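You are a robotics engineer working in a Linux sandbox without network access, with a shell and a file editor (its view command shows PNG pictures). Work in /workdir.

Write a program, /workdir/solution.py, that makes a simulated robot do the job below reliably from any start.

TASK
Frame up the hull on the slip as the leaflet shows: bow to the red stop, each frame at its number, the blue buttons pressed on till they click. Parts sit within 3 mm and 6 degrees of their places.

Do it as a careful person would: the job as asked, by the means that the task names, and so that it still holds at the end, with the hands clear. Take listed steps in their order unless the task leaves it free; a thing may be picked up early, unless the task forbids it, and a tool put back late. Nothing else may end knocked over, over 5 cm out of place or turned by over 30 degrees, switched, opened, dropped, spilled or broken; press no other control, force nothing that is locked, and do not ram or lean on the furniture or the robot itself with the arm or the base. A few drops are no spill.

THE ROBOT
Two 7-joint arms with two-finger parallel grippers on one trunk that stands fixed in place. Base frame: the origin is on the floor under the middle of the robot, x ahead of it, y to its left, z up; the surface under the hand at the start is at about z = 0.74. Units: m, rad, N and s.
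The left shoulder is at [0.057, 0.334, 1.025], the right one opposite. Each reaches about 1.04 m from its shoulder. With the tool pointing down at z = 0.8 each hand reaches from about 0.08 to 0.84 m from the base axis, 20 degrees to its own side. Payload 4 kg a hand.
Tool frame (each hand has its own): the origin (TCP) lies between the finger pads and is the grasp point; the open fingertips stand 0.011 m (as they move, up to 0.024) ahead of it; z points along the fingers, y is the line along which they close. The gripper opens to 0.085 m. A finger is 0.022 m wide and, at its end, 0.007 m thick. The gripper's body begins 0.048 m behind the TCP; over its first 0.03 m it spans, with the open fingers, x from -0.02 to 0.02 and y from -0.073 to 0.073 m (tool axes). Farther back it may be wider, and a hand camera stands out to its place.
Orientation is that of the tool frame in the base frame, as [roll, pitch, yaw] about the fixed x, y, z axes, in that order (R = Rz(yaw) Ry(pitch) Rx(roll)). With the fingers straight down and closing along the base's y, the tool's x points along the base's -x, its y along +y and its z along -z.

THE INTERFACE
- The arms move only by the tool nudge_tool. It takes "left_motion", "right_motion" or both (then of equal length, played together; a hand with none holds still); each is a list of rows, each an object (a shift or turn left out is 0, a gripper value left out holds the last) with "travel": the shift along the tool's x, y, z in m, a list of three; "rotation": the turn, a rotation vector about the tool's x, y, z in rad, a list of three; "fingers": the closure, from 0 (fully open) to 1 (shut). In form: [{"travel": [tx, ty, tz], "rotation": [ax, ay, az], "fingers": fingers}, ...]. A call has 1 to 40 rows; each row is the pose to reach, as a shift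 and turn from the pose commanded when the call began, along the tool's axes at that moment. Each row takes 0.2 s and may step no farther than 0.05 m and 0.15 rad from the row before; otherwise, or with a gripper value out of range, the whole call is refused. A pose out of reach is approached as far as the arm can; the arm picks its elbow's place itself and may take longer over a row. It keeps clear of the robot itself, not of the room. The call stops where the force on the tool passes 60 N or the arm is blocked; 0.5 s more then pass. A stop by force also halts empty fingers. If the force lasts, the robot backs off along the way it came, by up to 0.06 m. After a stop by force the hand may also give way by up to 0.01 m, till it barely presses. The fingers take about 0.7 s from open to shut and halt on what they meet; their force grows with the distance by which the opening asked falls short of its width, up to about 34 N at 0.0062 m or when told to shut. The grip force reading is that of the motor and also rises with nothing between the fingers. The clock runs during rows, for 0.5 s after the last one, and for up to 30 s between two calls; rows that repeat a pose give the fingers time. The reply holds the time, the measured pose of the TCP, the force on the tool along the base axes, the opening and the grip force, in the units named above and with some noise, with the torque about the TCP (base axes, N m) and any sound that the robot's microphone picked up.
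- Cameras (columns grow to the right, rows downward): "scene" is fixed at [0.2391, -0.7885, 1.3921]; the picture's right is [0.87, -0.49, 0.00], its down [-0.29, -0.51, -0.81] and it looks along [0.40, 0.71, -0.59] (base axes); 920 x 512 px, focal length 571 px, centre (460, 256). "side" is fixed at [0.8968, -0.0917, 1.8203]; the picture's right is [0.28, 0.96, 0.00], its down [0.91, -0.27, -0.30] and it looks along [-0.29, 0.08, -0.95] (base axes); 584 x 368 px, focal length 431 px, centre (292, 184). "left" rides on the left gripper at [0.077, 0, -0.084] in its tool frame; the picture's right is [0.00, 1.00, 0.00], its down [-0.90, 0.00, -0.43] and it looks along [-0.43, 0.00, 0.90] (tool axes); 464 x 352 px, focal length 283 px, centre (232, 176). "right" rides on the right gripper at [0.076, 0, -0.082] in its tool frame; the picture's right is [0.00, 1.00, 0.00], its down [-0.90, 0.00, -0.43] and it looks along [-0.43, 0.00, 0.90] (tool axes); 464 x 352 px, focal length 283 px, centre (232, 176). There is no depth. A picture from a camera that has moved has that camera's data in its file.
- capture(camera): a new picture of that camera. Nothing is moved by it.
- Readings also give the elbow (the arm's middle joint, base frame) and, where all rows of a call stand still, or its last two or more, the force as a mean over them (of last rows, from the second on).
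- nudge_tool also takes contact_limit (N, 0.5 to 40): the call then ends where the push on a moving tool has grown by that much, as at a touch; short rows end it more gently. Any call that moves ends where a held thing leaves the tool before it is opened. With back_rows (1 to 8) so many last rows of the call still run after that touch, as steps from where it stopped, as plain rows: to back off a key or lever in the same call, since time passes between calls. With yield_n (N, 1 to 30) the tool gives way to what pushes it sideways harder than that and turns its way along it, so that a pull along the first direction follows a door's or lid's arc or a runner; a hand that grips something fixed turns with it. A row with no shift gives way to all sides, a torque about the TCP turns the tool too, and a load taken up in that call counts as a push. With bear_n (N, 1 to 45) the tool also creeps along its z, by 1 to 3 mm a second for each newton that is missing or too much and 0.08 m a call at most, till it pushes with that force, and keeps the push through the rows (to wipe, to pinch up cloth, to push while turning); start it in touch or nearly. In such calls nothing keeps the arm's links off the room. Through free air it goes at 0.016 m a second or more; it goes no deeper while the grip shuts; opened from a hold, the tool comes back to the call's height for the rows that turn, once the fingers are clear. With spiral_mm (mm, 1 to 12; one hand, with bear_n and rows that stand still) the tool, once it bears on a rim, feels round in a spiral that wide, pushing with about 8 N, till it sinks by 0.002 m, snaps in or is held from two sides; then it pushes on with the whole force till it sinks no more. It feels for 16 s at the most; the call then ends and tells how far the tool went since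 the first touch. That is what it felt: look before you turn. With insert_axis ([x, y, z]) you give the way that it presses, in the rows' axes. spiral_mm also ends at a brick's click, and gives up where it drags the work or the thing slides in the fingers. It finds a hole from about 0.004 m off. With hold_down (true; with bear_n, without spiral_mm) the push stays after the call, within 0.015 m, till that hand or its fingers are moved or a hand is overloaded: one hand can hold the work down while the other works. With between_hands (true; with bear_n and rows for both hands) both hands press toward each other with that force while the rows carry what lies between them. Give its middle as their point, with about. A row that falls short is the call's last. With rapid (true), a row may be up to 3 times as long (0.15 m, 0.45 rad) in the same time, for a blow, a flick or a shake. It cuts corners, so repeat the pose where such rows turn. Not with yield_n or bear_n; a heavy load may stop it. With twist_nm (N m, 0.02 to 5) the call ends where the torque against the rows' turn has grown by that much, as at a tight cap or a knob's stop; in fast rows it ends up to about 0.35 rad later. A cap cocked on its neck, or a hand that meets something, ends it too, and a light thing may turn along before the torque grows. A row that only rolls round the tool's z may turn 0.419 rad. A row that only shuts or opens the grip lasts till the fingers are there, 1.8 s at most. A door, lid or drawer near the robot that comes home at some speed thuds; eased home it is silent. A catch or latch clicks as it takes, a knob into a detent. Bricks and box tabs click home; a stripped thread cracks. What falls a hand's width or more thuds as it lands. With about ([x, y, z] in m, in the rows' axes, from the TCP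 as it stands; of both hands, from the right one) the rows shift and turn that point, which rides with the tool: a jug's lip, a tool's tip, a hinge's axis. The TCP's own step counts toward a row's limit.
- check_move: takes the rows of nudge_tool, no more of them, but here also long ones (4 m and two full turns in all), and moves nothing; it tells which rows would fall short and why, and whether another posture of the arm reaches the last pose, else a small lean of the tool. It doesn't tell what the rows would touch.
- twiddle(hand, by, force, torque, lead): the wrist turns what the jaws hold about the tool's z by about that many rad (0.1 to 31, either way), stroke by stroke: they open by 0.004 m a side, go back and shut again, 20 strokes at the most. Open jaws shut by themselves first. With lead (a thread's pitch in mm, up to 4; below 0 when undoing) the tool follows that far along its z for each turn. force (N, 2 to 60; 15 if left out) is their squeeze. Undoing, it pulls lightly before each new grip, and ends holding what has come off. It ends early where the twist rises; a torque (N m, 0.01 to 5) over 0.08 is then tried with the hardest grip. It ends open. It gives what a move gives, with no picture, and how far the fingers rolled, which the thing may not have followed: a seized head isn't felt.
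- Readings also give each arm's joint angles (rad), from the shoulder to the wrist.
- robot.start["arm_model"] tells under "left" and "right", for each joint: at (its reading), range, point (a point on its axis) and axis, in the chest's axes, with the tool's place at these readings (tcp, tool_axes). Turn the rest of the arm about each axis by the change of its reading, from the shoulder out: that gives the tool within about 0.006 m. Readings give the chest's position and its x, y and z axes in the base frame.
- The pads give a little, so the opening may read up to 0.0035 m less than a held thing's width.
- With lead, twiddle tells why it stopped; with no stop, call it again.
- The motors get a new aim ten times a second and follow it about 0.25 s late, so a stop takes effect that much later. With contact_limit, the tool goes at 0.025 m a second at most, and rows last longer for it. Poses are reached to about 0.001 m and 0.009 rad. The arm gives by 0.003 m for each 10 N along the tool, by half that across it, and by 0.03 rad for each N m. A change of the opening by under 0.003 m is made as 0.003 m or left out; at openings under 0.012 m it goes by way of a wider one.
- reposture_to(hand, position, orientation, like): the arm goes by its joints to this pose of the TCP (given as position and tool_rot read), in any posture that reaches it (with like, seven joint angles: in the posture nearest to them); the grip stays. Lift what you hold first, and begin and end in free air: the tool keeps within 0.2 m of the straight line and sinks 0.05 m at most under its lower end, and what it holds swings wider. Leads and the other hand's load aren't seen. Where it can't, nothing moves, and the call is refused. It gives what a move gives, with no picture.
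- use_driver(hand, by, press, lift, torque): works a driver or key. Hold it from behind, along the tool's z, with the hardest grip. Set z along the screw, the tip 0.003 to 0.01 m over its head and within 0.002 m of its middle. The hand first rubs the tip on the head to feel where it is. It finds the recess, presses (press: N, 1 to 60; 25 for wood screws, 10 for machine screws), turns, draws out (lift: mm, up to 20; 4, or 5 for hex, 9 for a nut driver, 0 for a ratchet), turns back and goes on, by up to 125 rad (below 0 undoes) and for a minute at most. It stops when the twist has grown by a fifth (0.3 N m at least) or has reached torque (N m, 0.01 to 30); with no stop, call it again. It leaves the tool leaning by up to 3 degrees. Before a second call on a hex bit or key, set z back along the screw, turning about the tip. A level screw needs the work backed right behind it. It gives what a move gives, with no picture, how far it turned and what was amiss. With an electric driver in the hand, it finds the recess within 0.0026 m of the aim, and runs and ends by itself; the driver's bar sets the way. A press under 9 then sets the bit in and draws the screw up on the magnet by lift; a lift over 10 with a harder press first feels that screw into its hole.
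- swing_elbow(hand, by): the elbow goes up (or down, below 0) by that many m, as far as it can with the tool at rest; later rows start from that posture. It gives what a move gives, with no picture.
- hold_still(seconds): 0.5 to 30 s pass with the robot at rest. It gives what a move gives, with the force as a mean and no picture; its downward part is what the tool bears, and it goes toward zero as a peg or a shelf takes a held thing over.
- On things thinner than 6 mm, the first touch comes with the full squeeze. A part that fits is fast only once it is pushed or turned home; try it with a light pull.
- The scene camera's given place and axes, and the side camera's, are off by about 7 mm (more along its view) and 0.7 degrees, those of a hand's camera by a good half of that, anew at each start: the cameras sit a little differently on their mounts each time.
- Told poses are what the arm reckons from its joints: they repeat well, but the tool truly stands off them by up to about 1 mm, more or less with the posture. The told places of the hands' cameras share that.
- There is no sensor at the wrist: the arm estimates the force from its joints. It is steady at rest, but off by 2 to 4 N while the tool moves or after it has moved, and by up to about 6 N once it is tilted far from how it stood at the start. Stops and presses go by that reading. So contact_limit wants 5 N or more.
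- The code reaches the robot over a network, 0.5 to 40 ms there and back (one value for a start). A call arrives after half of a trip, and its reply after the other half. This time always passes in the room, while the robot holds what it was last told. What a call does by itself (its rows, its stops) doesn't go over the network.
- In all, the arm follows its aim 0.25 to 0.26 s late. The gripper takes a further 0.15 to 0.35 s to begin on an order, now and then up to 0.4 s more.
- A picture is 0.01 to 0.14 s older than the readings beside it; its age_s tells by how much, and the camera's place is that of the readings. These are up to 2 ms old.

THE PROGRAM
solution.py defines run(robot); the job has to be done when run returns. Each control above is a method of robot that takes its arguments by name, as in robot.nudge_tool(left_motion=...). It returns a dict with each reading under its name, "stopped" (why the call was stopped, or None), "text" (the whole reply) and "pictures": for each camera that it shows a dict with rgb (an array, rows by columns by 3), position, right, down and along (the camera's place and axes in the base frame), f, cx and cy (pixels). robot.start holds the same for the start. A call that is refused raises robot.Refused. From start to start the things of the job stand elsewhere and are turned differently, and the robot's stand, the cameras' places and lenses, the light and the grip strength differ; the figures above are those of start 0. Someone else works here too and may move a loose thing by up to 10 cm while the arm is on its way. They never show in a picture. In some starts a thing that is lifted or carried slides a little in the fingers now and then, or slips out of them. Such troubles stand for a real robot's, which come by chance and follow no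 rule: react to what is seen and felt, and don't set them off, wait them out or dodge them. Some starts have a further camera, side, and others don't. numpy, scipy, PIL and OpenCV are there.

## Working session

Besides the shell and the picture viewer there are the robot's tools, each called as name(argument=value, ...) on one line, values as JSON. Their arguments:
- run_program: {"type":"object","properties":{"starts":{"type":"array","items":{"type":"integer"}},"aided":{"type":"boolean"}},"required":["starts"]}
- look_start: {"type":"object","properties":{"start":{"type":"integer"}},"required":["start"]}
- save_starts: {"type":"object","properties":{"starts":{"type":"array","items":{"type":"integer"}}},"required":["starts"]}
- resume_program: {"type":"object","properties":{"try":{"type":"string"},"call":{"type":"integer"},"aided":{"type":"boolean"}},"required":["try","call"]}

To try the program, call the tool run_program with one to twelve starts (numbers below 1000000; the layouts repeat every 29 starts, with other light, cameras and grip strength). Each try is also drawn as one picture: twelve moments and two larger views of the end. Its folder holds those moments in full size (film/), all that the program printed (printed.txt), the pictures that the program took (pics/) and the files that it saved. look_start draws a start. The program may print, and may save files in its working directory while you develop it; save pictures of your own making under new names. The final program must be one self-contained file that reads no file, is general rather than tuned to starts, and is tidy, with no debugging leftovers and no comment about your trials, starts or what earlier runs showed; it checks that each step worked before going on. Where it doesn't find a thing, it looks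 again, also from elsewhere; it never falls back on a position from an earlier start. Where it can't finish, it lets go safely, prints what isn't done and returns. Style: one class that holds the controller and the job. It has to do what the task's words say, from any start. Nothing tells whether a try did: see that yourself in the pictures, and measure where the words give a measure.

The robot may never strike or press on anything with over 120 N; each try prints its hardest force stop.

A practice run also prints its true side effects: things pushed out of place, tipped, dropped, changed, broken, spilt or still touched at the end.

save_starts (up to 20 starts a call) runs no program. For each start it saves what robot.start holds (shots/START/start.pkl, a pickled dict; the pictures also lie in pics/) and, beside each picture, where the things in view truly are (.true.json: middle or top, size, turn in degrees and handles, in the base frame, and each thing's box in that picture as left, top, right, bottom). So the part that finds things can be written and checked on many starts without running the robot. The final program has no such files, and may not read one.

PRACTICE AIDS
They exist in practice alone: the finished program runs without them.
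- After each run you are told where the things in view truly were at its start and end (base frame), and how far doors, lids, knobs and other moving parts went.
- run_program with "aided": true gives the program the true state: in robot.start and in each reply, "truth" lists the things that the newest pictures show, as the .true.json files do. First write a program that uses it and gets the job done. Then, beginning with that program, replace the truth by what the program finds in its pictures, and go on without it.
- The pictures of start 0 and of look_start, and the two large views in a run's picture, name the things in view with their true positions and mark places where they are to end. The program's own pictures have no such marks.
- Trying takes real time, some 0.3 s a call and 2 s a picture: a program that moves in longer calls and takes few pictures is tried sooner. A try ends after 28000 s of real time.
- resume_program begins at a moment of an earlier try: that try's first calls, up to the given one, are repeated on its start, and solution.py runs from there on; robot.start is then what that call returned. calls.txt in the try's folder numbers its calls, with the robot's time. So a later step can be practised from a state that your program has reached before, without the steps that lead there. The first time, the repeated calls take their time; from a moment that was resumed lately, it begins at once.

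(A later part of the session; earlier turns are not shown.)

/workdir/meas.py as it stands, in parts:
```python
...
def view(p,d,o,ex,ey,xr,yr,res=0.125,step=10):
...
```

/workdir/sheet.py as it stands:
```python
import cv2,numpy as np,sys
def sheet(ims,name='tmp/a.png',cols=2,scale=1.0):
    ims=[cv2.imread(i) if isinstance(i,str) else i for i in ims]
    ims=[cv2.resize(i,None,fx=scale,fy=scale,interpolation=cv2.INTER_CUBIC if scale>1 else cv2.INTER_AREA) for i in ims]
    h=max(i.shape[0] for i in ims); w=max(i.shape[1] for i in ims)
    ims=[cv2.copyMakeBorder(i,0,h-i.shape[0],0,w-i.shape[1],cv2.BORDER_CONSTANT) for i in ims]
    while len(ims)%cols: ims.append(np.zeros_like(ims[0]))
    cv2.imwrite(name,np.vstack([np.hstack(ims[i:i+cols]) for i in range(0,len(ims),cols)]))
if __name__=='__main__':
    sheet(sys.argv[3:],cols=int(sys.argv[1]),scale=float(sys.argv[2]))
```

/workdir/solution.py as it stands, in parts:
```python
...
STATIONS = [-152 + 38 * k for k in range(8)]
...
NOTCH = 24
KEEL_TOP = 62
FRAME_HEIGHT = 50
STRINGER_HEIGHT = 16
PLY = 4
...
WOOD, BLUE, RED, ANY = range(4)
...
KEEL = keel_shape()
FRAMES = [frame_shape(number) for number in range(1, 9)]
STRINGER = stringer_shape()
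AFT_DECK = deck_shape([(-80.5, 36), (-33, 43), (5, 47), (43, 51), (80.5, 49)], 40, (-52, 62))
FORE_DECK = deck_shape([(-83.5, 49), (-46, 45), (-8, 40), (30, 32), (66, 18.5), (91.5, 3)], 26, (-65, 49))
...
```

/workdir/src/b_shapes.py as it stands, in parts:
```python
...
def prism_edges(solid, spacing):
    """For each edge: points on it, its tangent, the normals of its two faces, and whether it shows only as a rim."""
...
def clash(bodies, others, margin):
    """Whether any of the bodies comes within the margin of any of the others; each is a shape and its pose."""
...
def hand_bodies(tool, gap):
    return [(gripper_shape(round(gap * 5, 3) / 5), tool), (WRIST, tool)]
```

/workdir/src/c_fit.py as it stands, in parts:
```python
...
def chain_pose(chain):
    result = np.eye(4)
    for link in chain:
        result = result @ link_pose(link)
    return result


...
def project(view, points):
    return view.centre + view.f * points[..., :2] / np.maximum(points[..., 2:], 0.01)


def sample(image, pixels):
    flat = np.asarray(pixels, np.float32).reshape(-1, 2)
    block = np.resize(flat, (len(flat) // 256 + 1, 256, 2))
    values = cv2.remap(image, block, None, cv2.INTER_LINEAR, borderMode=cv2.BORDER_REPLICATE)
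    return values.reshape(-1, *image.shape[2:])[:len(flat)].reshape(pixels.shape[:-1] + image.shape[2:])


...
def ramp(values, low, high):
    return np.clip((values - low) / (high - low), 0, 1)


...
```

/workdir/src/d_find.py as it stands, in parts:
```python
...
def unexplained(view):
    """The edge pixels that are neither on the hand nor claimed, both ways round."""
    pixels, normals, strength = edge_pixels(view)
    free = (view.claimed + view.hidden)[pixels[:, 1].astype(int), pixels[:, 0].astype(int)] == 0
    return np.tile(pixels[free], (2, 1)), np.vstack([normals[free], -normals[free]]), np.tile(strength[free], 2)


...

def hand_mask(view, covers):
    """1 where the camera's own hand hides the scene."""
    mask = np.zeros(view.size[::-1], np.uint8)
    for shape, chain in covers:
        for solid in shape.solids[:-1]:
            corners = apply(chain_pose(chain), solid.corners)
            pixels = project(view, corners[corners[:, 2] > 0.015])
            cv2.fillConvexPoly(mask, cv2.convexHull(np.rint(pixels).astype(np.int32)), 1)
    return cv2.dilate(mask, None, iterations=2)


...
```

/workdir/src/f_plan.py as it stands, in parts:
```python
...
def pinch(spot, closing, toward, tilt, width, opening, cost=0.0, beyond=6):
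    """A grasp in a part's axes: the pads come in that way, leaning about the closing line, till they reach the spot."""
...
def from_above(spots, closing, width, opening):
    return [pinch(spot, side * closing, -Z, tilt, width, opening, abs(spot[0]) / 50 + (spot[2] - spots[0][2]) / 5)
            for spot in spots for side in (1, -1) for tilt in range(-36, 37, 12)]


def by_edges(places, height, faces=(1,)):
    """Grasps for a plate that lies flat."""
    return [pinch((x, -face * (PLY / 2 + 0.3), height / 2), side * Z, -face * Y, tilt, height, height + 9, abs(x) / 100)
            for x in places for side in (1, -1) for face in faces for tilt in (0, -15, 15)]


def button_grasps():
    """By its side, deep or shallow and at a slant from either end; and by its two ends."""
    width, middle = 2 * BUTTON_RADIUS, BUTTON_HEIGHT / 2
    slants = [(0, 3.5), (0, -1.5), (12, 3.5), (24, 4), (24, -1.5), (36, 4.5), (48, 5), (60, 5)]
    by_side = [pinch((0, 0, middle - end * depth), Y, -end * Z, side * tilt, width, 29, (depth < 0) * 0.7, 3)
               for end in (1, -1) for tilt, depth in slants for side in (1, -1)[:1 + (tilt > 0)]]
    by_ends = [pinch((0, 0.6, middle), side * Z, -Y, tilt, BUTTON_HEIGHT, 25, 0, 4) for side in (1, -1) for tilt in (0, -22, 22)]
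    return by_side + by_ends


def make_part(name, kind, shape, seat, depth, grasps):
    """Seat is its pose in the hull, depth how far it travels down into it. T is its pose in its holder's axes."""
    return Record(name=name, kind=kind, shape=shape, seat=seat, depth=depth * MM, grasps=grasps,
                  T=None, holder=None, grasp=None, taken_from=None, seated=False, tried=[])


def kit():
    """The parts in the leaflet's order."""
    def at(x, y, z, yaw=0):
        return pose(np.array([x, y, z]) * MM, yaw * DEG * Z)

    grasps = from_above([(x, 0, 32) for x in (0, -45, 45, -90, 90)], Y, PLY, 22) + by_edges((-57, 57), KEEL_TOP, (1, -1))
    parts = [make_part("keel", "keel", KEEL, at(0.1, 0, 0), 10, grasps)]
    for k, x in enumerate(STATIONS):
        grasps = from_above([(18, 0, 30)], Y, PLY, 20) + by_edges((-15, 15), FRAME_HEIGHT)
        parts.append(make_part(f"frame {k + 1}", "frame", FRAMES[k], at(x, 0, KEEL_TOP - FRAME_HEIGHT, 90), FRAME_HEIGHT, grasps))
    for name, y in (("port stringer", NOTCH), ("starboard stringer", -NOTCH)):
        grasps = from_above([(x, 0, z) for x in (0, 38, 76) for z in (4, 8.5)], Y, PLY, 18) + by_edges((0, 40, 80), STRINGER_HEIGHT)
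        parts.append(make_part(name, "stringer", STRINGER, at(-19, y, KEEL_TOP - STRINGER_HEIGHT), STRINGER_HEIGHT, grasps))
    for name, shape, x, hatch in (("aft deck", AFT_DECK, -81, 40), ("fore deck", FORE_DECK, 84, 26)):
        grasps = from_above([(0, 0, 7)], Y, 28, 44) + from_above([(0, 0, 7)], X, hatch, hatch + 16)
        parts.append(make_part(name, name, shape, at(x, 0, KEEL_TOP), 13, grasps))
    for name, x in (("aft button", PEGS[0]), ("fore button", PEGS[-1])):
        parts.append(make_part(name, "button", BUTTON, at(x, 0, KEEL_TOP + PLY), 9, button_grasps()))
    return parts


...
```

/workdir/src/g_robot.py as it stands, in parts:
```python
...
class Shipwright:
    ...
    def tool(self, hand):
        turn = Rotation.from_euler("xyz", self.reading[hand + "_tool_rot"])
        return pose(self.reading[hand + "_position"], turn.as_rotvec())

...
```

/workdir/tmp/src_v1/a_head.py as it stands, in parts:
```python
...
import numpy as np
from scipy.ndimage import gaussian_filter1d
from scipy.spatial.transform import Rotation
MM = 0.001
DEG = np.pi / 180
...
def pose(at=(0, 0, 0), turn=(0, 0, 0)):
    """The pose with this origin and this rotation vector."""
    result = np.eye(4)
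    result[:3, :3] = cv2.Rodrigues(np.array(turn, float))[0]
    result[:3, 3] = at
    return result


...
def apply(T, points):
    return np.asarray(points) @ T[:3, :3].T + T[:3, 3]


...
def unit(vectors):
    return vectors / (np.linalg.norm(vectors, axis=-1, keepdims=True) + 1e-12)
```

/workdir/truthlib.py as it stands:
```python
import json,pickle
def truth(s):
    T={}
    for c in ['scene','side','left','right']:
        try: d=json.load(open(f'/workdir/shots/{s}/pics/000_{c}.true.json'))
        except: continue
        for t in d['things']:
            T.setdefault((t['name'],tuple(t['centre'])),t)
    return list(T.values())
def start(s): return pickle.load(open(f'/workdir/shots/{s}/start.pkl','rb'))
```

```bash
cd /workdir && cat dev_tail.py lg.sh rpics.py; ls runs; cat plan_all.py
```

```text
# ---- development only
import pickle as _pickle, time as _time, traceback as _tb
np.set_printoptions(suppress=True, linewidth=220, precision=3)
_state = {'calls': 0}
def note(*a):
    if a[0] in ('nudge_tool', 'reposture_to', 'hold_still') and not any(a[1:]): return
    print(f"[{_state['calls']}]", *a)
def show(name, seen):
    if not name.startswith(('observe', 'hand over', 'close', 'examine', 'inspect')): return
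    ims = []
    for view in distinct(x.view for x in seen):
        own = [x for x in seen if x.view is view]; last = own[-1]
        c = project(view, apply(chain_pose(last.chain), last.shape.corners)); mid = (c.min(0) + c.max(0)) / 2
        half = float(np.clip(np.ptp(c, axis=0).max() * 0.65, 35, 240)); k = 240 / half
        im = cv2.warpAffine((255 * (view.rgb[..., ::-1] / 255) ** 0.75).astype('u1'), np.array([[k, 0, 240 - k * mid[0]], [0, k, 200 - k * mid[1]]]), (480, 400), flags=cv2.INTER_CUBIC)
        for e in LAST:
            if e.seen.view is view:
                for q, a in zip((edge_geometry(e.seen, e.index, [])[0] - mid) * k + (240, 200), e.agree):
                    cv2.circle(im, (int(q[0] * 16), int(q[1] * 16)), 18, (0, 255, 255) if a > 0.35 else (255, 0, 255) if a > 0.12 else (0, 0, 255), -1, cv2.LINE_AA, 4)
        cv2.putText(im, f"{_state['calls']} {name} {support([last]):.2f}", (4, 16), 0, 0.5, (255, 255, 255), 1)
        ims.append(im)
    cv2.imwrite(f"fit_{_state['calls']:04d}_{name.split()[0]}.jpg", np.hstack(ims))
class Recorder:
    def __init__(self, robot):
        self._r = robot; self.start = robot.start; self.Refused = robot.Refused; self.log = [('start', {}, robot.start)]
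    def __getattr__(self, name):
        f = getattr(self._r, name)
        def call(**kw):
            _state['calls'] += 1
            try: r = f(**kw)
            except self._r.Refused as e:
                self.log.append((name, kw, {'refused': str(e)})); raise
            k = dict(r)
            if k.get('pictures'): k['pictures'] = {c: {**p, 'rgb': cv2.imencode('.png', np.asarray(p['rgb']))[1]} for c, p in k['pictures'].items()}
            self.log.append((name, kw, k)); return r
        return call
def run(robot):
    r = Recorder(robot); t = _time.process_time(); s = Shipwright(r)
    try: s.build()
    except Exception: print(_tb.format_exc())
    finally: _pickle.dump(r.log, open('rec.pkl', 'wb'))
    print('cpu', round(_time.process_time() - t), 'calls', _state['calls'], 'left', [p.name for p in s.parts if not p.seated]); print('\n' * 0 + ' ' * 2450 + 'END')
#!/bin/bash
# lg.sh run : the unusual lines of a run's log
grep -vE "found (frame|keel|aft deck|fore deck)|aimed|lowered|pinched|close look|observe|identify|seated (keel|frame)|===== (keel|frame)|^ *(END)?$|\] (slip|mat) " runs/$1/printed.txt | cut -c1-${2:-190}
import pickle,sys,cv2,numpy as np
from sheet import sheet
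log=pickle.load(open(f'runs/{sys.argv[1]}/rec.pkl','rb')); a=int(sys.argv[2]); n=int(sys.argv[3]); k=float(sys.argv[4]) if len(sys.argv)>4 else 1
ims=[]
for i,(name,kw,r) in enumerate(log):
    if i>=a and name=='capture' and len(ims)<n:
        im=cv2.imdecode(r['pictures'][kw['camera']]['rgb'],1)[...,::-1]; im=cv2.resize((255*(im/255)**0.8).astype('u1'),None,fx=k,fy=k,interpolation=cv2.INTER_CUBIC)
        cv2.putText(im,f"{i} {kw['camera']}",(4,16),0,0.5,(255,255,255),1); ims.append(im)
sheet(ims,'tmp/a.png',3 if k<1.4 else 2)
003_start9
004_start8
005_start8
006_start8
007_start0
008_start1
008_start12
008_start15
008_start17
008_start18
008_start23
008_start26
008_start3
008_start5
008_start6
008_start7
008_start9
009_start8
010_start8
011_start8
012_start18
012_start27
012_start3
012_start5
012_start7
012_start9
013_start22
013_start5
014_start114
014_start151
014_start38
014_start76
015_start38
016_start38
017_start105
017_start145
017_start180
017_start67
exec(open('rp.py').read())
from truthlib import start
class R:
    class Refused(Exception): pass
def setup(n):
    r=R(); r.start=start(n); s=Shipwright(r); tr=truth(n)
    def get(name): 
        out=[]
        for t in tr:
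            if t['name']==name and not any(np.linalg.norm(np.array(t['centre'])-o['centre'])<0.005 for o in out): out.append(t)
        return out
    sl=get('building slip')[0]
    s.slip.T=pose((*sl['centre'][:2],0.7677),sl['yaw']*DEG*Z)
    # mat from frames grid
    fr=get('hull frame'); kc=get('keel')[0]['centre']
    s.mat.T=pose((kc[0]+0.036,kc[1]+0.003,0.7477))
    def place(p,t,extra=0):
        flat=t['foot_top_z'][1]-t['foot_top_z'][0]<0.01
        turn=pose(turn=(t['yaw']+extra)*DEG*Z)
        if flat: turn=turn@pose(turn=90*DEG*X)
        p.T=pose(t['centre'])@turn@pose(-p.shape.middle)
    place(s.keel,get('keel')[0])
    for t in fr:
        w=round(max(t['size'][:2])*1000); p=s.parts[1+FRAME_WIDTHS.index(w)]; place(p,t,90)
    for p,t in zip(s.parts[9:11],get('stringer')): place(p,t)
    for p,name in zip(s.parts[11:13],('aft deck','fore deck')): place(p,get(name)[0])
    for p,t in zip(s.parts[13:],get('deck button')):
        if abs(t['tilt'])>45: p.T=pose(t['centre'],-90*DEG*Y)@pose(-BUTTON.middle)
        else: place(p,t)
    s.bare=s.on_mat(GRID.reshape(-1,3)+s.level*Z,0).reshape(GRID.shape[:2]).astype('u1')
    for p in [s.slip]+s.parts:
        if p.T is None: continue
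        w=apply(p.T,p.shape.corners)[:,:2]; c=np.rint((w-GRID[0,0,:2])/GRID_STEP).astype('i4')[:,::-1]
        cv2.fillConvexPoly(s.bare,cv2.convexHull(np.ascontiguousarray(c)),0)
    return s
def tilt(T): return np.arccos(np.clip(-T[2,2],-1,1))/DEG
if __name__=='__main__':
  for n in map(int,sys.argv[1:]):
    s=setup(n); out=[]; t0=time.time()
    for p in s.parts:
        if p.T is None: out.append(p.name+':unseen'); 
        else:
          for step in range(3):
            takes,puts=s.takes(p),s.holds(p,s.goal(p))
            d=next(s.pairs(p,takes,puts),None)
            if d:
                if max(tilt(d[0].tool),tilt(d[1].tool))>5 or d[0].cost+d[1].cost>1.5 or step: out.append(f"{p.name}:{d[0].hand[0]} {tilt(d[0].tool):.0f}/{tilt(d[1].tool):.0f} c{d[0].cost+d[1].cost:.1f}")
                break
            h=s.plan_handover(p,takes,puts)
            if h: out.append(f"{p.name}:HAND {h[0].hand[0]} {tilt(h[0].tool):.0f} offer {h[1].tool[:3,3]} {h[1].tool[:3,2]} acc {h[2].tool[:3,3]} {h[2].tool[:3,2]}"); break
            t1=time.time(); dd=s.plan_set_down(p,takes,puts)
            if dd is None: out.append(f"{p.name}:NONE takes {len(takes)} puts {len(puts)}"); break
            out.append(f"{p.name}:SET {dd[0].hand[0]} {tilt(dd[0].tool):.0f}/{tilt(dd[1].tool):.0f} z{dd[1].at[2,2]:.0f} {time.time()-t1:.0f}s"); p.T=dd[1].at
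        p.T,p.holder=p.seat,('slip' if p is s.keel else 'keel')
    print(n,f"{time.time()-t0:.0f}s",s.slip.T[:2,3],' | '.join(out),flush=True)
```

```bash
cd /workdir && ./lg.sh 017_start180 | head -70; ls runs/017_start180 | head -30; ls runs/017_start180/film; sed -n 1,12p runs/017_start180/calls.txt
```

```text
[44] calibration 0.77 [ 0.487 -0.035  0.768] [ 5.077 -2.098 -6.086  3.522  3.939 -3.576] [-0.376 -0.791 -5.006 11.878 -2.932 -6.303]
[44]   found port stringer 0.66 [ 0.338 -0.03   0.755] [ 0.7  0.7 89.9]
[44]   found starboard stringer 0.61 [ 0.277 -0.091  0.755] [ 0.8  0.4 93.5]
[44]   found aft button 3.0 [ 0.27  -0.305  0.752]
[44]   found fore button 2.0 [ 0.329 -0.474  0.752]
[73] nudge_tool stopped in row 8 (right hand): the force on the tool changed by as much as was asked; the commanded pose now lies on the row's line, as far along as the tool got 
[211] reposture_to stopped (left hand): the held thing left the tool; the commanded pose is now the measured one thud
fit_in frame 4: it slipped out of the fingers
[233]   found port stringer 0.57 [ 0.338 -0.03   0.755] [ 0.4  0.3 89.8]
[233]   found starboard stringer 0.54 [ 0.277 -0.091  0.755] [-0.3  0.4 94. ]
[233]   found aft button 3.0 [ 0.27  -0.305  0.752]
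[233]   found fore button 2.0 [ 0.33  -0.474  0.752]
fit_in frame 4: it is not where it was
[253]   found port stringer 0.60 [ 0.338 -0.03   0.755] [ 0.4  0.1 89.9]
[253]   found starboard stringer 0.55 [ 0.277 -0.091  0.755] [-0.1  0.  93.8]
[253]   found aft button 3.0 [ 0.27  -0.305  0.752]
[253]   found fore button 3.0 [ 0.33  -0.474  0.752]
fit_in frame 4: it is not where it was
[273]   found port stringer 0.58 [ 0.338 -0.03   0.755] [ 0.7  0.  89.6]
[273]   found starboard stringer 0.69 [ 0.465 -0.481  0.739] [  -0.2 -123.5 -130.9]
[273]   found aft button 3.0 [ 0.269 -0.305  0.752]
[273]   found fore button 3.0 [ 0.33  -0.474  0.752]
fit_in frame 4: it is not where it was
[293]   found port stringer 0.55 [ 0.277 -0.091  0.754] [-0.5  0.6 94. ]
[293]   found starboard stringer 0.55 [ 0.338 -0.03   0.755] [ 0.3  0.1 89.8]
[293]   found aft button 3.0 [ 0.269 -0.305  0.752]
[293]   found fore button 2.0 [ 0.33  -0.474  0.752]
fit_in frame 4: it is not where it was
[313]   found port stringer 0.56 [ 0.338 -0.03   0.755] [ 0.6  0.1 89.7]
[313]   found starboard stringer 0.56 [ 0.277 -0.091  0.755] [ 0.   0.1 93.8]
[313]   found aft button 3.0 [ 0.269 -0.305  0.752]
[313]   found fore button 2.0 [ 0.33  -0.474  0.752]
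fit_in frame 4: it is not where it was
[333]   found port stringer 0.56 [ 0.277 -0.091  0.755] [ 0.1  0.1 93.9]
[333]   found starboard stringer 0.67 [ 0.464 -0.481  0.738] [  -0.4 -124.5 -129.8]
[333]   found aft button 3.0 [ 0.269 -0.305  0.752]
[333]   found fore button 2.0 [ 0.33  -0.474  0.752]
fit_in frame 4: it is not where it was
[353]   found port stringer 0.59 [ 0.338 -0.03   0.755] [ 0.7  0.3 89.8]
[353]   found starboard stringer 0.67 [ 0.465 -0.481  0.738] [93.1 -0.1 -0.1]
[353]   found aft button 3.0 [ 0.269 -0.305  0.752]
[353]   found fore button 2.0 [ 0.33  -0.474  0.752]
fit_in frame 4: it is not where it was
[373]   found port stringer 0.58 [ 0.338 -0.03   0.754] [ 0.6 -0.1 89.7]
[373]   found starboard stringer 0.60 [ 0.517 -0.481  0.739] [  -0.1 -122.6 -131.8]
[373]   found aft button 3.0 [ 0.269 -0.305  0.752]
[373]   found fore button 2.0 [ 0.33  -0.474  0.752]
fit_in frame 4: it is not where it was
Not done: frame 4, frame 5, frame 6, frame 7, frame 8, port stringer, starboard stringer, aft deck, fore deck, aft button, fore button
cpu 172 calls 374 left ['frame 4', 'frame 5', 'frame 6', 'frame 7', 'frame 8', 'port stringer', 'starboard stringer', 'aft deck', 'fore deck', 'aft button', 'fore button']
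calls.txt
film
film.png
fit_0054_close.jpg
fit_0057_close.jpg
fit_0071_observe.jpg
fit_0075_observe.jpg
fit_0078_observe.jpg
fit_0088_observe.jpg
fit_0102_close.jpg
fit_0105_close.jpg
fit_0116_observe.jpg
fit_0124_observe.jpg
fit_0136_close.jpg
fit_0139_close.jpg
fit_0151_observe.jpg
fit_0159_observe.jpg
fit_0168_close.jpg
fit_0171_close.jpg
fit_0181_observe.jpg
fit_0189_observe.jpg
fit_0201_close.jpg
fit_0204_close.jpg
pics
printed.txt
rec.pkl
solution.py
00_0s.png
01_32s.png
02_73s.png
03_122s.png
04_181s.png
05_229s.png
06_286s.png
07_363s.png
08_460s.png
09_655s.png
10_840s.png
11_1001s.png
1 6.4 s reposture_to
2 16.0 s reposture_to
3 17.0 s hold_still
4 17.0 s capture
5 22.8 s reposture_to
6 23.8 s hold_still
7 23.8 s capture
8 31.8 s reposture_to
9 32.8 s hold_still
10 32.8 s capture
11 39.3 s reposture_to
12 43.2 s reposture_to
```

```bash
cd /workdir && cat rp.py lib.py truthlib.py sheet.py | head -150; ls runs/*.png runs/017_start180/*.png 2>/dev/null
```

```text
"""offline helpers: state at the end of the first survey's pictures of a recorded run"""
exec(open('/workdir/lib.py').read())
_state={'calls':0}
VERB=True
def note(*a):
    if a[0] in ('nudge_tool','reposture_to','hold_still') and not any(a[1:]): return
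    if VERB: print(f"[{_state['calls']}]",*a)
SHOWN=[]
def show(name,seen): SHOWN.append((name,seen,_state['calls']))
from fake import Replay,Done
from truthlib import truth
def replay(path,stop=None):
    r=Replay(path,stop); s=Shipwright(r); r.owner=s; r.state=_state; return s
def surveyed(path):
    s=replay(path); got=[]
    s.find_parts=lambda views: got.extend(views)
    s.first_survey(); del s.find_parts
    return s,got
def overlay(s,views,things,name='tmp/a.png',cols=3,scale=2,box=None):
    seen=s.sightings(views,things)
    keep=things[0].T; refine(seen,[loosen(things[0],0.001,0.001)],(1,)); things[0].T=keep
    sheet([draw(v,LAST,scale,box,flip=False) for v in views],name,cols)
    return seen
import glob as _g, pickle, sys, time
for _f in sorted(_g.glob('/workdir/src/[a-y]_*.py')):
    exec(compile(open(_f).read(),_f,'exec'),globals())
np.set_printoptions(suppress=True,linewidth=200,precision=3)
from sheet import sheet
def draw(view,each,scale=3,box=None,flip=True,gamma=0.8):
    im=(255*(view.rgb[...,::-1]/255.)**gamma).astype('u1')
    im=cv2.resize(im,None,fx=scale,fy=scale,interpolation=cv2.INTER_CUBIC)
    allp=[]
    for e in each:
        if e.seen.view is not view: continue
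        px=edge_geometry(e.seen,e.index,[])[0]; allp.append(px)
        for p,a in zip(px,e.agree):
            q=((p+0.5)*scale-0.5)*16
            cv2.circle(im,(int(q[0]),int(q[1])),20,(0,255,255) if a>0.35 else (255,0,255) if a>0.12 else (0,0,255),-1,cv2.LINE_AA,4)
    if box=='auto' and allp:
        p=np.vstack(allp); lo=np.maximum(p.min(0)-12,0).astype(int); hi=(p.max(0)+12).astype(int); box=(lo[0],lo[1],hi[0],hi[1])
    if box and box!='auto': im=im[box[1]*scale:box[3]*scale,box[0]*scale:box[2]*scale]
    return im[::-1,::-1].copy() if flip else im
def tool_of(read,h):
    T=pose(read[h+'_position']); T[:3,:3]=Rotation.from_euler('xyz',read[h+'_tool_rot']).as_matrix(); return T
def rview(view,T,xr,yr,res=0.125,step=10,gamma=0.8,gain=1):
    "T: camera <- plane (x right, y down), mm ranges"
    xs=np.arange(xr[0],xr[1],res); ys=np.arange(yr[0],yr[1],res)
    XX,YY=np.meshgrid(xs,ys); P=apply(T,np.stack([XX,YY,0*XX],-1)*MM)
    im=cv2.remap(view.rgb[...,::-1].copy(),project(view,P).astype('f'),None,cv2.INTER_CUBIC)
    im=(255*np.clip(im*gain/255,0,1)**gamma).astype('u1'); ov=im.copy()
    for x in range(int(np.ceil(xr[0]/step))*step,xr[1],step):
        u=int(round((x-xr[0])/res)); cv2.line(ov,(u,0),(u,im.shape[0]),(255,0,255),1)
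        for i in(im,ov): cv2.putText(i,str(x),(u+2,12),0,0.42,(0,255,255),1)
    for y in range(int(np.ceil(yr[0]/step))*step,yr[1],step):
        u=int(round((y-yr[0])/res)); cv2.line(ov,(0,u),(im.shape[1],u),(255,0,255),1)
        for i in(im,ov): cv2.putText(i,str(y),(2,u-2),0,0.42,(0,255,255),1)
    return cv2.addWeighted(im,0.65,ov,0.35,0)
M0=pose([0.077,0,-0.0848],[-0.3488,-0.3488,1.543])
import json,pickle
def truth(s):
    T={}
    for c in ['scene','side','left','right']:
        try: d=json.load(open(f'/workdir/shots/{s}/pics/000_{c}.true.json'))
        except: continue
        for t in d['things']:
            T.setdefault((t['name'],tuple(t['centre'])),t)
    return list(T.values())
def start(s): return pickle.load(open(f'/workdir/shots/{s}/start.pkl','rb'))
import cv2,numpy as np,sys
def sheet(ims,name='tmp/a.png',cols=2,scale=1.0):
    ims=[cv2.imread(i) if isinstance(i,str) else i for i in ims]
    ims=[cv2.resize(i,None,fx=scale,fy=scale,interpolation=cv2.INTER_CUBIC if scale>1 else cv2.INTER_AREA) for i in ims]
    h=max(i.shape[0] for i in ims); w=max(i.shape[1] for i in ims)
    ims=[cv2.copyMakeBorder(i,0,h-i.shape[0],0,w-i.shape[1],cv2.BORDER_CONSTANT) for i in ims]
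    while len(ims)%cols: ims.append(np.zeros_like(ims[0]))
    cv2.imwrite(name,np.vstack([np.hstack(ims[i:i+cols]) for i in range(0,len(ims),cols)]))
if __name__=='__main__':
    sheet(sys.argv[3:],cols=int(sys.argv[1]),scale=float(sys.argv[2]))
runs/017_start180/film.png
```

```bash
cd /workdir && python rpics.py 017_start180 212 5 1.0; grep -n "frame 4" runs/017_start180/printed.txt | head -8; sed -n 205,216p runs/017_start180/calls.txt
```

```text
8:[44]   found frame 4 0.67 [0.477 0.357 0.773] [-0.1 -0.1 -0.1]
63:[190] ===== frame 4 left cost 0.4 401.7
64:[201] close look frame 4 0.67 (0.67 0.62) [-0.1  1.2 -0.4  4.  -0.4  3. ]
66:[204] close look frame 4 0.65 (0.65 0.57) [-0.5  0.2 -0.7 10.7  4.  -1.9]
69:fit_in frame 4: it slipped out of the fingers
77:[233]   found frame 4 0.74 [0.515 0.186 0.751] [89.2  2.3  3.5]
81:fit_in frame 4: it is not where it was
90:[253]   found frame 4 0.67 [0.515 0.186 0.751] [88.4  2.8  3.2]
205 423.9 s nudge_tool
206 424.8 s nudge_tool
207 427.1 s nudge_tool
208 428.4 s nudge_tool
209 430.1 s nudge_tool
210 431.8 s nudge_tool
211 433.8 s reposture_to
212 437.4 s reposture_to
213 441.8 s reposture_to
214 443.7 s nudge_tool
215 444.8 s hold_still
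216 444.8 s capture
```

View /workdir/tmp/a.png

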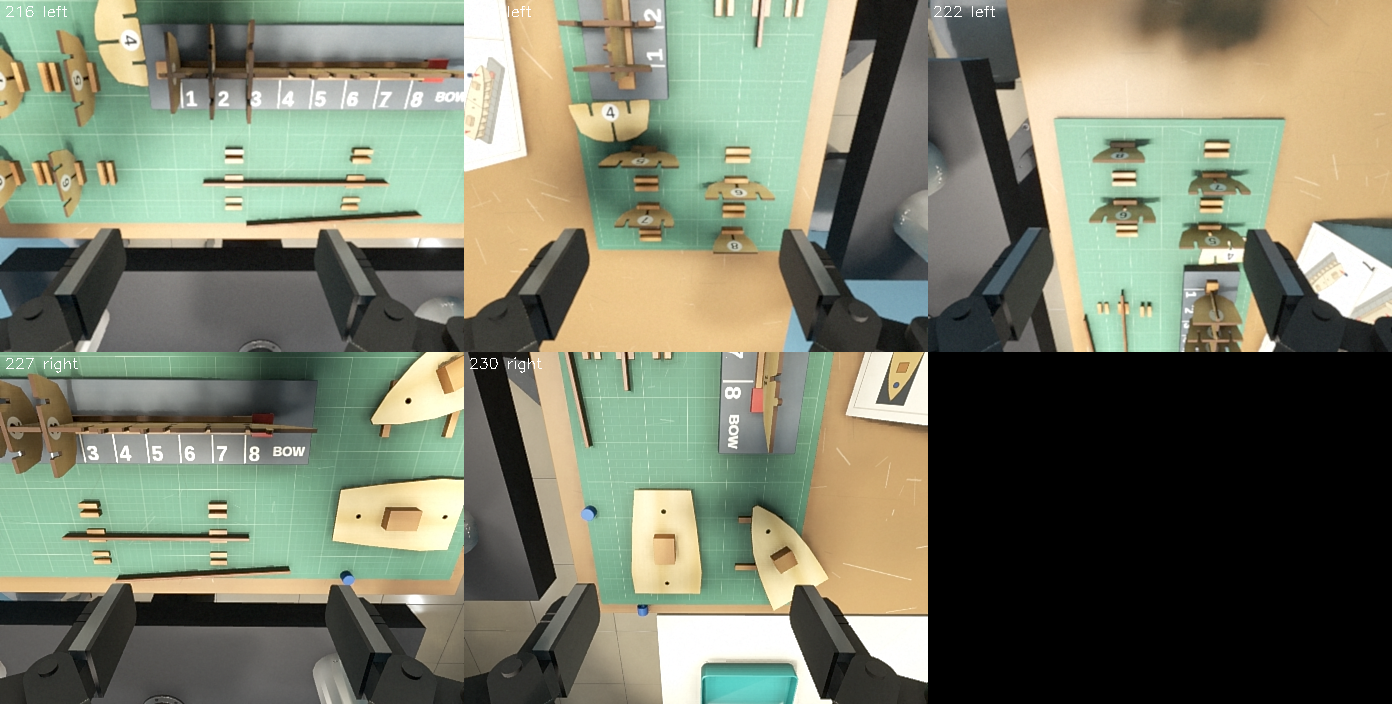

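View /workdir/runs/017_start180/film/11_1001s.png

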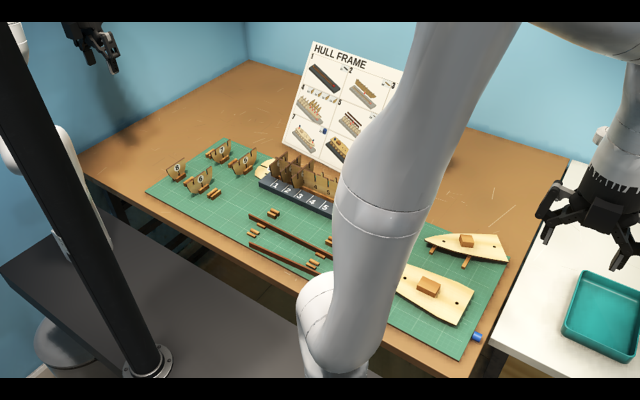

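```bash
cd /workdir && cat src/a_head.py src/b_shapes.py src/e_kin.py > solution.py && cat >> solution.py <<'EOF'

def run(robot):
    print(list(robot.start.keys()))
    r = robot.reposture_to(hand="left", position=[0.53, 0.186, 0.90], orientation=[np.pi, 0, np.pi])
    def go(rows, **kw):
        r = robot.nudge_tool(left_motion=rows, **kw)
        print(r["stopped"], r["left_position"], r["left_contact_force"], r.get("heard"))
        return r
    def look():
        r = robot.capture(camera="left")
        print([(t["centre"], t["yaw"], t["tilt"]) for t in r.get("truth", []) if t["name"] == "hull frame" and t["centre"][2] < 0.76])
    go([{"fingers": 1}] * 2)
    look()
    go([{"travel": [0, 0, 0.02 * k]} for k in range(1, 6)])
    go([{"travel": [0, 0, 0.002 * k]} for k in range(1, 20)], contact_limit=5)
    look()
    go([{"travel": [0.004 * k, 0, 0]} for k in range(1, 7)])
    look()
    go([{"travel": [-0.004 * k, 0, 0]} for k in range(1, 7)], bear_n=6)
    look()
    go([{"travel": [-0.004 * k, 0, 0]} for k in range(1, 7)], bear_n=3)
    look()
    go([{"travel": [0, 0, -0.02 * k]} for k in range(1, 6)])
    look()
EOF
```

```text
(no output)
```

resume_program(try="017_start180", call=212, aided=true)

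```text
start 180: the program ran to its end; ended at 456 s after 14 calls; force stops 0; side effects: none; picture: runs/018_start180/film.png
truly, at the start (base frame, m): building slip middle [0.487, -0.035, 0.763], turned -90.0 degrees; keel middle [0.379, -0.038, 0.785], turned -90.0 degrees; hull frame middle [0.353, 0.314, 0.773], turned -90.0 degrees; hull frame middle [0.477, 0.271, 0.773], turned -90.0 degrees; hull frame middle [0.353, 0.228, 0.773], turned -90.0 degrees; hull frame middle [0.477, 0.357, 0.773], turned -90.0 degrees; hull frame middle [0.477, 0.228, 0.773], turned -90.0 degrees; hull frame middle [0.353, 0.271, 0.773], turned -90.0 degrees; hull frame middle [0.477, 0.314, 0.773], turned -90.0 degrees; hull frame middle [0.353, 0.357, 0.773], turned -90.0 degrees; stringer middle [0.278, -0.091, 0.756], turned 94.0 degrees; stringer middle [0.339, -0.03, 0.756], turned -90.0 degrees; aft deck middle [0.373, -0.353, 0.765], turned -90.0 degrees; fore deck middle [0.536, -0.366, 0.765], turned 120.0 degrees; deck button middle [0.273, -0.305, 0.755], turned 85.0 degrees; deck button middle [0.33, -0.474, 0.748], turned -178.0 degrees
truly, at the end (base frame, m): building slip middle [0.487, -0.035, 0.763], turned -90.0 degrees; keel middle [0.487, -0.043, 0.805], turned -90.0 degrees; hull frame middle [0.487, 0.117, 0.805], turned -90.0 degrees; hull frame middle [0.487, 0.079, 0.805], turned -90.0 degrees; hull frame middle [0.487, 0.041, 0.805], turned -90.0 degrees; hull frame middle [0.537, 0.187, 0.75], turned 151.0 degrees; hull frame middle [0.477, 0.228, 0.773], turned -90.0 degrees; hull frame middle [0.353, 0.271, 0.773], turned -90.0 degrees; hull frame middle [0.477, 0.314, 0.773], turned -90.0 degrees; hull frame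 middle [0.353, 0.357, 0.773], turned -90.0 degrees; stringer middle [0.278, -0.091, 0.756], turned 94.0 degrees; stringer middle [0.339, -0.03, 0.756], turned -90.0 degrees; aft deck middle [0.373, -0.353, 0.765], turned -90.0 degrees; fore deck middle [0.536, -0.366, 0.765], turned 120.0 degrees; deck button middle [0.273, -0.305, 0.755], turned 85.0 degrees; deck button middle [0.33, -0.474, 0.748], turned -178.0 degrees
['stopped', 'text', 'clock', 'left_position', 'left_tool_rot', 'left_contact_force', 'left_wrist_torque', 'left_finger_gap', 'left_grip_force', 'left_joint angles', 'left_elbow', 'right_position', 'right_tool_rot', 'right_contact_force', 'right_wrist_torque', 'right_finger_gap', 'right_grip_force', 'right_joint angles', 'right_elbow', 'chest position', 'chest axes', 'truth', 'pictures', 'arm_model']
None [0.5305, 0.1857, 0.9003] [-1.0, 1.7, 0.7] None
[([0.516, 0.186, 0.75], 42.0, 90)]
None [0.5296, 0.1859, 0.8001] [-0.6, 1.6, 0.7] None
stopped in row 15 (left hand): the force on the tool changed by as much as was asked; the commanded pose now lies on the row's line, as far along as the tool got [0.5298, 0.1862, 0.7752] [-1.0, 1.4, 0.0] None
[([0.516, 0.186, 0.75], -174.0, 90)]
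None [0.5062, 0.1855, 0.7755] [-0.1, 0.9, 0.1] None
[([0.508, 0.186, 0.75], 144.0, 90)]
None [0.5297, 0.1858, 0.7753] [-3.6, 1.2, 6.5] None
[([0.522, 0.186, 0.75], -169.0, 90)]
None [0.5541, 0.1863, 0.7751] [-3.0, 0.7, 2.8] None
[([0.537, 0.187, 0.75], -173.0, 90)]
None [0.5539, 0.1863, 0.8755] [0.0, 1.2, -1.5] None
[([0.537, 0.187, 0.75], 151.0, 90)]
```

```bash
cd /workdir && cp -r src tmp/src_v2 && python - <<'EOF'
import re
def sub(path, old, new, count=1):
    s=open(path).read(); assert s.count(old)>=1,(path,old[:60]); assert count!=1 or s.count(old)==1,(path,old[:60],s.count(old)); open(path,'w').write(s.replace(old,new))
sub('src/a_head.py','from scipy.ndimage import gaussian_filter1d','from scipy.ndimage import gaussian_filter1d, maximum_filter')
sub('src/d_find.py','''def hand_mask(view, covers):''','''VOXEL = 4 * MM
BEARINGS = unit(np.array([way for way in itertools.product(range(-2, 3), repeat=3)
                          if way > (0, 0, 0) and np.abs(way).max() == 2]))


def wooden_edges(view):
    """A map that names the wooden edge near each pixel; and of each edge, its strength and the bearings it may have."""
    pixels, normals, strength = unexplained(view)
    value = strength * sample(view.stuff, pixels - 1.5 * normals)[:, WOOD]
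    order = np.argsort(value)[np.count_nonzero(value < 0.15):]
    pixels, normals, value = pixels[order], normals[order], value[order]
    names = np.zeros(view.size[::-1], np.float32)
    names[pixels[:, 1].astype(int), pixels[:, 0].astype(int)] = np.arange(len(order)) + 1
    planes = unit(np.c_[normals, ((view.centre - pixels) * normals).sum(1) / view.f])
    bearings = ramp(-np.abs(planes @ chain_pose(view.chain)[:3, :3] @ BEARINGS.T), -0.4, -0.18)
    return cv2.dilate(names, None), np.r_[0, value], np.vstack([0 * bearings[:1], value[:, None] * bearings])


def edge_volume(views, corner, size):
    """Over a block of voxels, for each bearing: how well the views agree on a wooden edge there, from 0 to 6."""
    edges, volume = [wooden_edges(view) for view in views], np.zeros((*size, len(BEARINGS)), np.float32)
    layer = np.stack([*np.indices(2 * size[:2]), np.zeros(2 * size[:2])], -1)
    for height in range(2 * size[2]):
        places = corner + (layer + height * Z - 0.5) * VOXEL / 2
        pixels = [project(view, apply(chain_pose(view.chain), places)).astype(np.float32) for view in views]
        hits = [cv2.remap(names, at, None, cv2.INTER_NEAREST).astype(int) for (names, _, _), at in zip(edges, pixels)]
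        i, j = np.nonzero(sum(value[hit] for (_, value, _), hit in zip(edges, hits)) > 1)
        agreed = sum(bearings[hit[i, j]] for (_, _, bearings), hit in zip(edges, hits))
        np.maximum.at(volume, (i // 2, j // 2, height // 2), agreed)
    volume = np.rint(6 * ramp(volume, 1, 0.6 * max(len(views), 3))).astype(np.uint8)
    volume = np.maximum(volume, maximum_filter(volume, (3, 3, 3, 1)) * 3 // 4)
    return np.ascontiguousarray(volume.transpose(3, 2, 0, 1))


def tumbled(views, shape, low, high, count):
    """The likeliest poses of a shape that may have come to rest anyhow, with its middle in a box."""
    points = shape.points - shape.middle
    index = np.flatnonzero((shape.shade == 0) & (np.abs(points - points.mean(0)).max(1) > 0))
    index = index[np.linspace(0, len(index) - 1, 42).astype(int)]
    points, tangents = points[index], shape.tangents[index]
    length, width = np.abs(points[:, 0]).max(), np.linalg.norm(points[:, 1:], axis=1).max()
    margin, size = int(shape.radius / VOXEL) + 2, np.ceil((high - low) / VOXEL).astype(int)
    volume = edge_volume(views, low - margin * VOXEL * (X + Y), size + (2 * margin, 2 * margin, 0))
    step, steepest, found = 2 * VOXEL / length, np.arcsin(min((high - low)[2] / 2.4 / length, 1)), []
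    angles = np.arange(0, 2 * np.pi, min(2 * VOXEL / width, np.pi / 6))
    pitches = step * np.arange(-(steepest // step), steepest // step + 1)
    for turn in Rotation.from_euler("xyz", list(itertools.product(angles, pitches, np.arange(0, 2 * np.pi, step)))):
        cells = np.rint(turn.apply(points) / VOXEL).astype(int)
        sunk, room = cells[:, 2].min(), size[2] - np.ptp(cells[:, 2])
        if room > 0:
            score = np.zeros((room, *size[:2]), np.uint8)
            bearings = np.abs(turn.apply(tangents) @ BEARINGS.T).argmax(1).tolist()
            for (i, j, k), bearing in zip((cells + (margin, margin, -sunk)).tolist(), bearings):
                score += volume[bearing, k:k + room, i:i + size[0], j:j + size[1]]
            k, i, j = np.unravel_index(score.argmax(), score.shape)
            found.append((score[k, i, j], low + VOXEL * np.array([i, j, k - sunk]), turn))
    poses, ends = [], points[::6] + shape.middle
    for _, middle, turn in sorted(found, key=lambda one: -int(one[0]))[:3000]:
        T = pose(middle, turn.as_rotvec()) @ pose(-shape.middle)
        alike = (np.abs(apply(T, ends) - apply(known @ twin, ends)).max() < 0.016 for known in poses for twin in shape.twins)
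        if len(poses) < count and not any(alike):
            poses.append(T)
    return poses


def hand_mask(view, covers):''')
s=open('src/f_plan.py').read()
a=s.index('def by_edges'); b=s.index('def button_grasps')
s=s[:a]+'''def by_edges(shape, places):
    """Grasps across a plate that lies on a face or is propped up at a slant."""
    plate, found = shape.solids[0], []
    rim = np.vstack([edge[0] for edge in prism_edges(plate, MM)]) / MM
    for x, face, roll in itertools.product(places, (1, -1), range(-36, 37, 12)):
        _, closing, toward = (plate.axes @ pose(turn=roll * DEG * X))[:3, :3].T * np.c_[[1, 1, face]]
        strip = rim[np.abs(rim[:, 0] - x) < 9]
        across, width = strip @ closing, np.ptp(strip @ closing)
        spot = x * X + (across.min() + width / 2) * closing + ((strip @ toward).max() + 0.3) * toward
        found += [pinch(spot, side * closing, toward, tilt, width, width + 9, abs(x) / 100 + abs(roll) / 30)
                  for side in (1, -1) for tilt in (0, -20, 20) if width < 76]
    return found


def by_faces(shape):
    """Grasps all round the rim of a plate that leans on something."""
    plate, found = shape.solids[0], []
    corners = cv2.convexHull(np.float32(plate.outline / MM))[:, 0]
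    normal, middle = plate.axes[:3, 2], (plate.low + plate.high) / 2 / MM
    for start, end in zip(corners, np.roll(corners, -1, axis=0)):
        inward = np.cross(normal, apply(plate.axes, [*unit(end - start), 0]))
        count = int(np.linalg.norm(end - start) / 30 + 0.6)
        for place in np.linspace(start, end, 2 * count + 1)[1::2]:
            spot = apply(plate.axes, [*place, middle]) + 12 * inward
            found += [pinch(spot, side * normal, inward, tilt, PLY, 16, 1) for side in (1, -1) for tilt in (0, -35, 35)]
    return found


'''+s[b:]
s=s.replace('''def make_part(name, kind, shape, seat, depth, grasps):
    """Seat is its pose in the hull, depth how far it travels down into it. T is its pose in its holder's axes."""
    return Record(name=name, kind=kind, shape=shape, seat=seat, depth=depth * MM, grasps=grasps,
                  T=None, holder=None, grasp=None, taken_from=None, seated=False, tried=[])
''','''def make_part(name, kind, shape, seat, depth, grasps, across=()):
    """Seat is its pose in the hull, depth how far it travels down into it. The grasps can seat it; a plate
    that has fallen is taken across at those places or by its rim. T is its pose in its holder's axes."""
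    rescues = by_edges(shape, across) + by_faces(shape) if across else []
    return Record(name=name, kind=kind, shape=shape, seat=seat, depth=depth * MM, grasps=grasps, rescues=rescues,
                  T=None, holder=None, near=None, grasp=None, taken_from=None, seated=False, tried=[])
''')
a=s.index('    grasps = from_above([(x, 0, 32)'); b=s.index('    for name, x in (("aft button"')
s=s[:a]+'''    grasps = from_above([(x, 0, 32) for x in (0, -45, 45, -90, 90)], Y, PLY, 22)
    parts = [make_part("keel", "keel", KEEL, at(0.1, 0, 0), 10, grasps, (-95, -57, 57, 95))]
    for k, x in enumerate(STATIONS):
        seat, grasps = at(x, 0, KEEL_TOP - FRAME_HEIGHT, 90), from_above([(18, 0, 30)], Y, PLY, 20)
        parts.append(make_part(f"frame {k + 1}", "frame", FRAMES[k], seat, FRAME_HEIGHT, grasps, (-15, 0)))
    for name, y in (("port stringer", NOTCH), ("starboard stringer", -NOTCH)):
        seat = at(-19, y, KEEL_TOP - STRINGER_HEIGHT)
        grasps = from_above([(x, 0, z) for x in (0, 38, 76) for z in (4, 8.5)], Y, PLY, 18)
        parts.append(make_part(name, "stringer", STRINGER, seat, STRINGER_HEIGHT, grasps, (0, 40, 80)))
    for name, shape, x, hatch, across in (("aft deck", AFT_DECK, -81, 40, -75), ("fore deck", FORE_DECK, 84, 26, 20)):
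        grasps = from_above([(0, 0, 7)], Y, 28, 44) + from_above([(0, 0, 7)], X, hatch, hatch + 16)
        parts.append(make_part(name, name, shape, at(x, 0, KEEL_TOP), 13, grasps, [across]))
'''+s[b:]
s+='''

def backed_off(tool, height):
    """The tool's pose drawn back to that height over itself, as steeply as what is between its fingers allows."""
    way = Z - tool[2, 1] * tool[:3, 1]
    return pose(way * height / way[2]) @ tool
'''
open('src/f_plan.py','w').write(s)
EOF
cat > t16.py <<'EOF'
exec(open('rp.py').read())
t=time.time(); P=kit(); print(time.time()-t,[(p.name,len(p.grasps),len(p.rescues)) for p in P])
for p in (P[0],P[1],P[8],P[9],P[11],P[12]):
    bad=[g for g in p.rescues if clash(hand_bodies(g.T,g.opening),[(p.shape,np.eye(4))],0.5*MM)]
    print(p.name,len(bad),sorted({round(g.width*1e3,1) for g in p.rescues}))
EOF
python t16.py; cat fake.py | head -50
```

```text
0.2317194938659668 [('keel', 70, 504), ('frame 1', 14, 228), ('frame 2', 14, 228), ('frame 3', 14, 228), ('frame 4', 14, 228), ('frame 5', 14, 228), ('frame 6', 14, 228), ('frame 7', 14, 228), ('frame 8', 14, 222), ('port stringer', 84, 372), ('starboard stringer', 84, 372), ('aft deck', 28, 180), ('fore deck', 28, 162), ('aft button', 34, 0), ('fore button', 34, 0)]
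keel 0 [4.0, np.float64(52.5), np.float64(58.3), np.float64(61.5), np.float64(62.0)]
frame 1 0 [4.0, np.float64(42.8), np.float64(47.3), np.float64(49.7), np.float64(50.0)]
frame 8 0 [4.0, np.float64(42.8), np.float64(47.3), np.float64(49.7), np.float64(50.0)]
port stringer 0 [4.0, np.float64(15.3), np.float64(16.0), np.float64(16.2), np.float64(16.5)]
aft deck 8 [4.0, np.float64(64.0), np.float64(71.3), np.float64(75.4)]
fore deck 8 [4.0, np.float64(60.4), np.float64(67.2), np.float64(71.1), np.float64(71.8)]
# kinematic stand-in for quick checks of the code's flow on recorded pictures: replays a recorded run
import pickle,sys,numpy as np,cv2
class Done(BaseException): pass
class Replay:
    class Refused(Exception): pass
    def __init__(s,path,stop=None): s.log=pickle.load(open(path+'/rec.pkl','rb')); s.start=s.log[0][2]; s.i=0; s.stop=stop
    def __getattr__(s,name):
        def call(**kw):
            if name=='capture':
                j=next((j for j in range(s.i+1,len(s.log)) if s.log[j][0]=='capture'),None)
                if j is None or (s.stop and j>s.stop): raise Done()
                if s.log[j][1]['camera']!=kw['camera']: print('DIVERGED at',j); raise Done()
                if j!=s.i+1:
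                    s.owner.reading=[l[2] for l in s.log[:j] if 'left_position' in l[2]][-1]
                s.i=j; r=dict(s.log[j][2]); r['pictures']={c:{**p,'rgb':cv2.imdecode(p['rgb'],1)} for c,p in r['pictures'].items()}
                s.state['calls']=j; return r
            if s.i+1>=len(s.log) or (s.stop and s.i>=s.stop): raise Done()
            if s.log[s.i+1][0]!=name: s.state['calls']=s.i; return [l[2] for l in s.log[:s.i+1] if 'left_position' in l[2]][-1]
            s.i+=1; s.state['calls']=s.i; r=s.log[s.i][2]
            if 'refused' in r: raise s.Refused(r['refused'])
            return r
        return call
```

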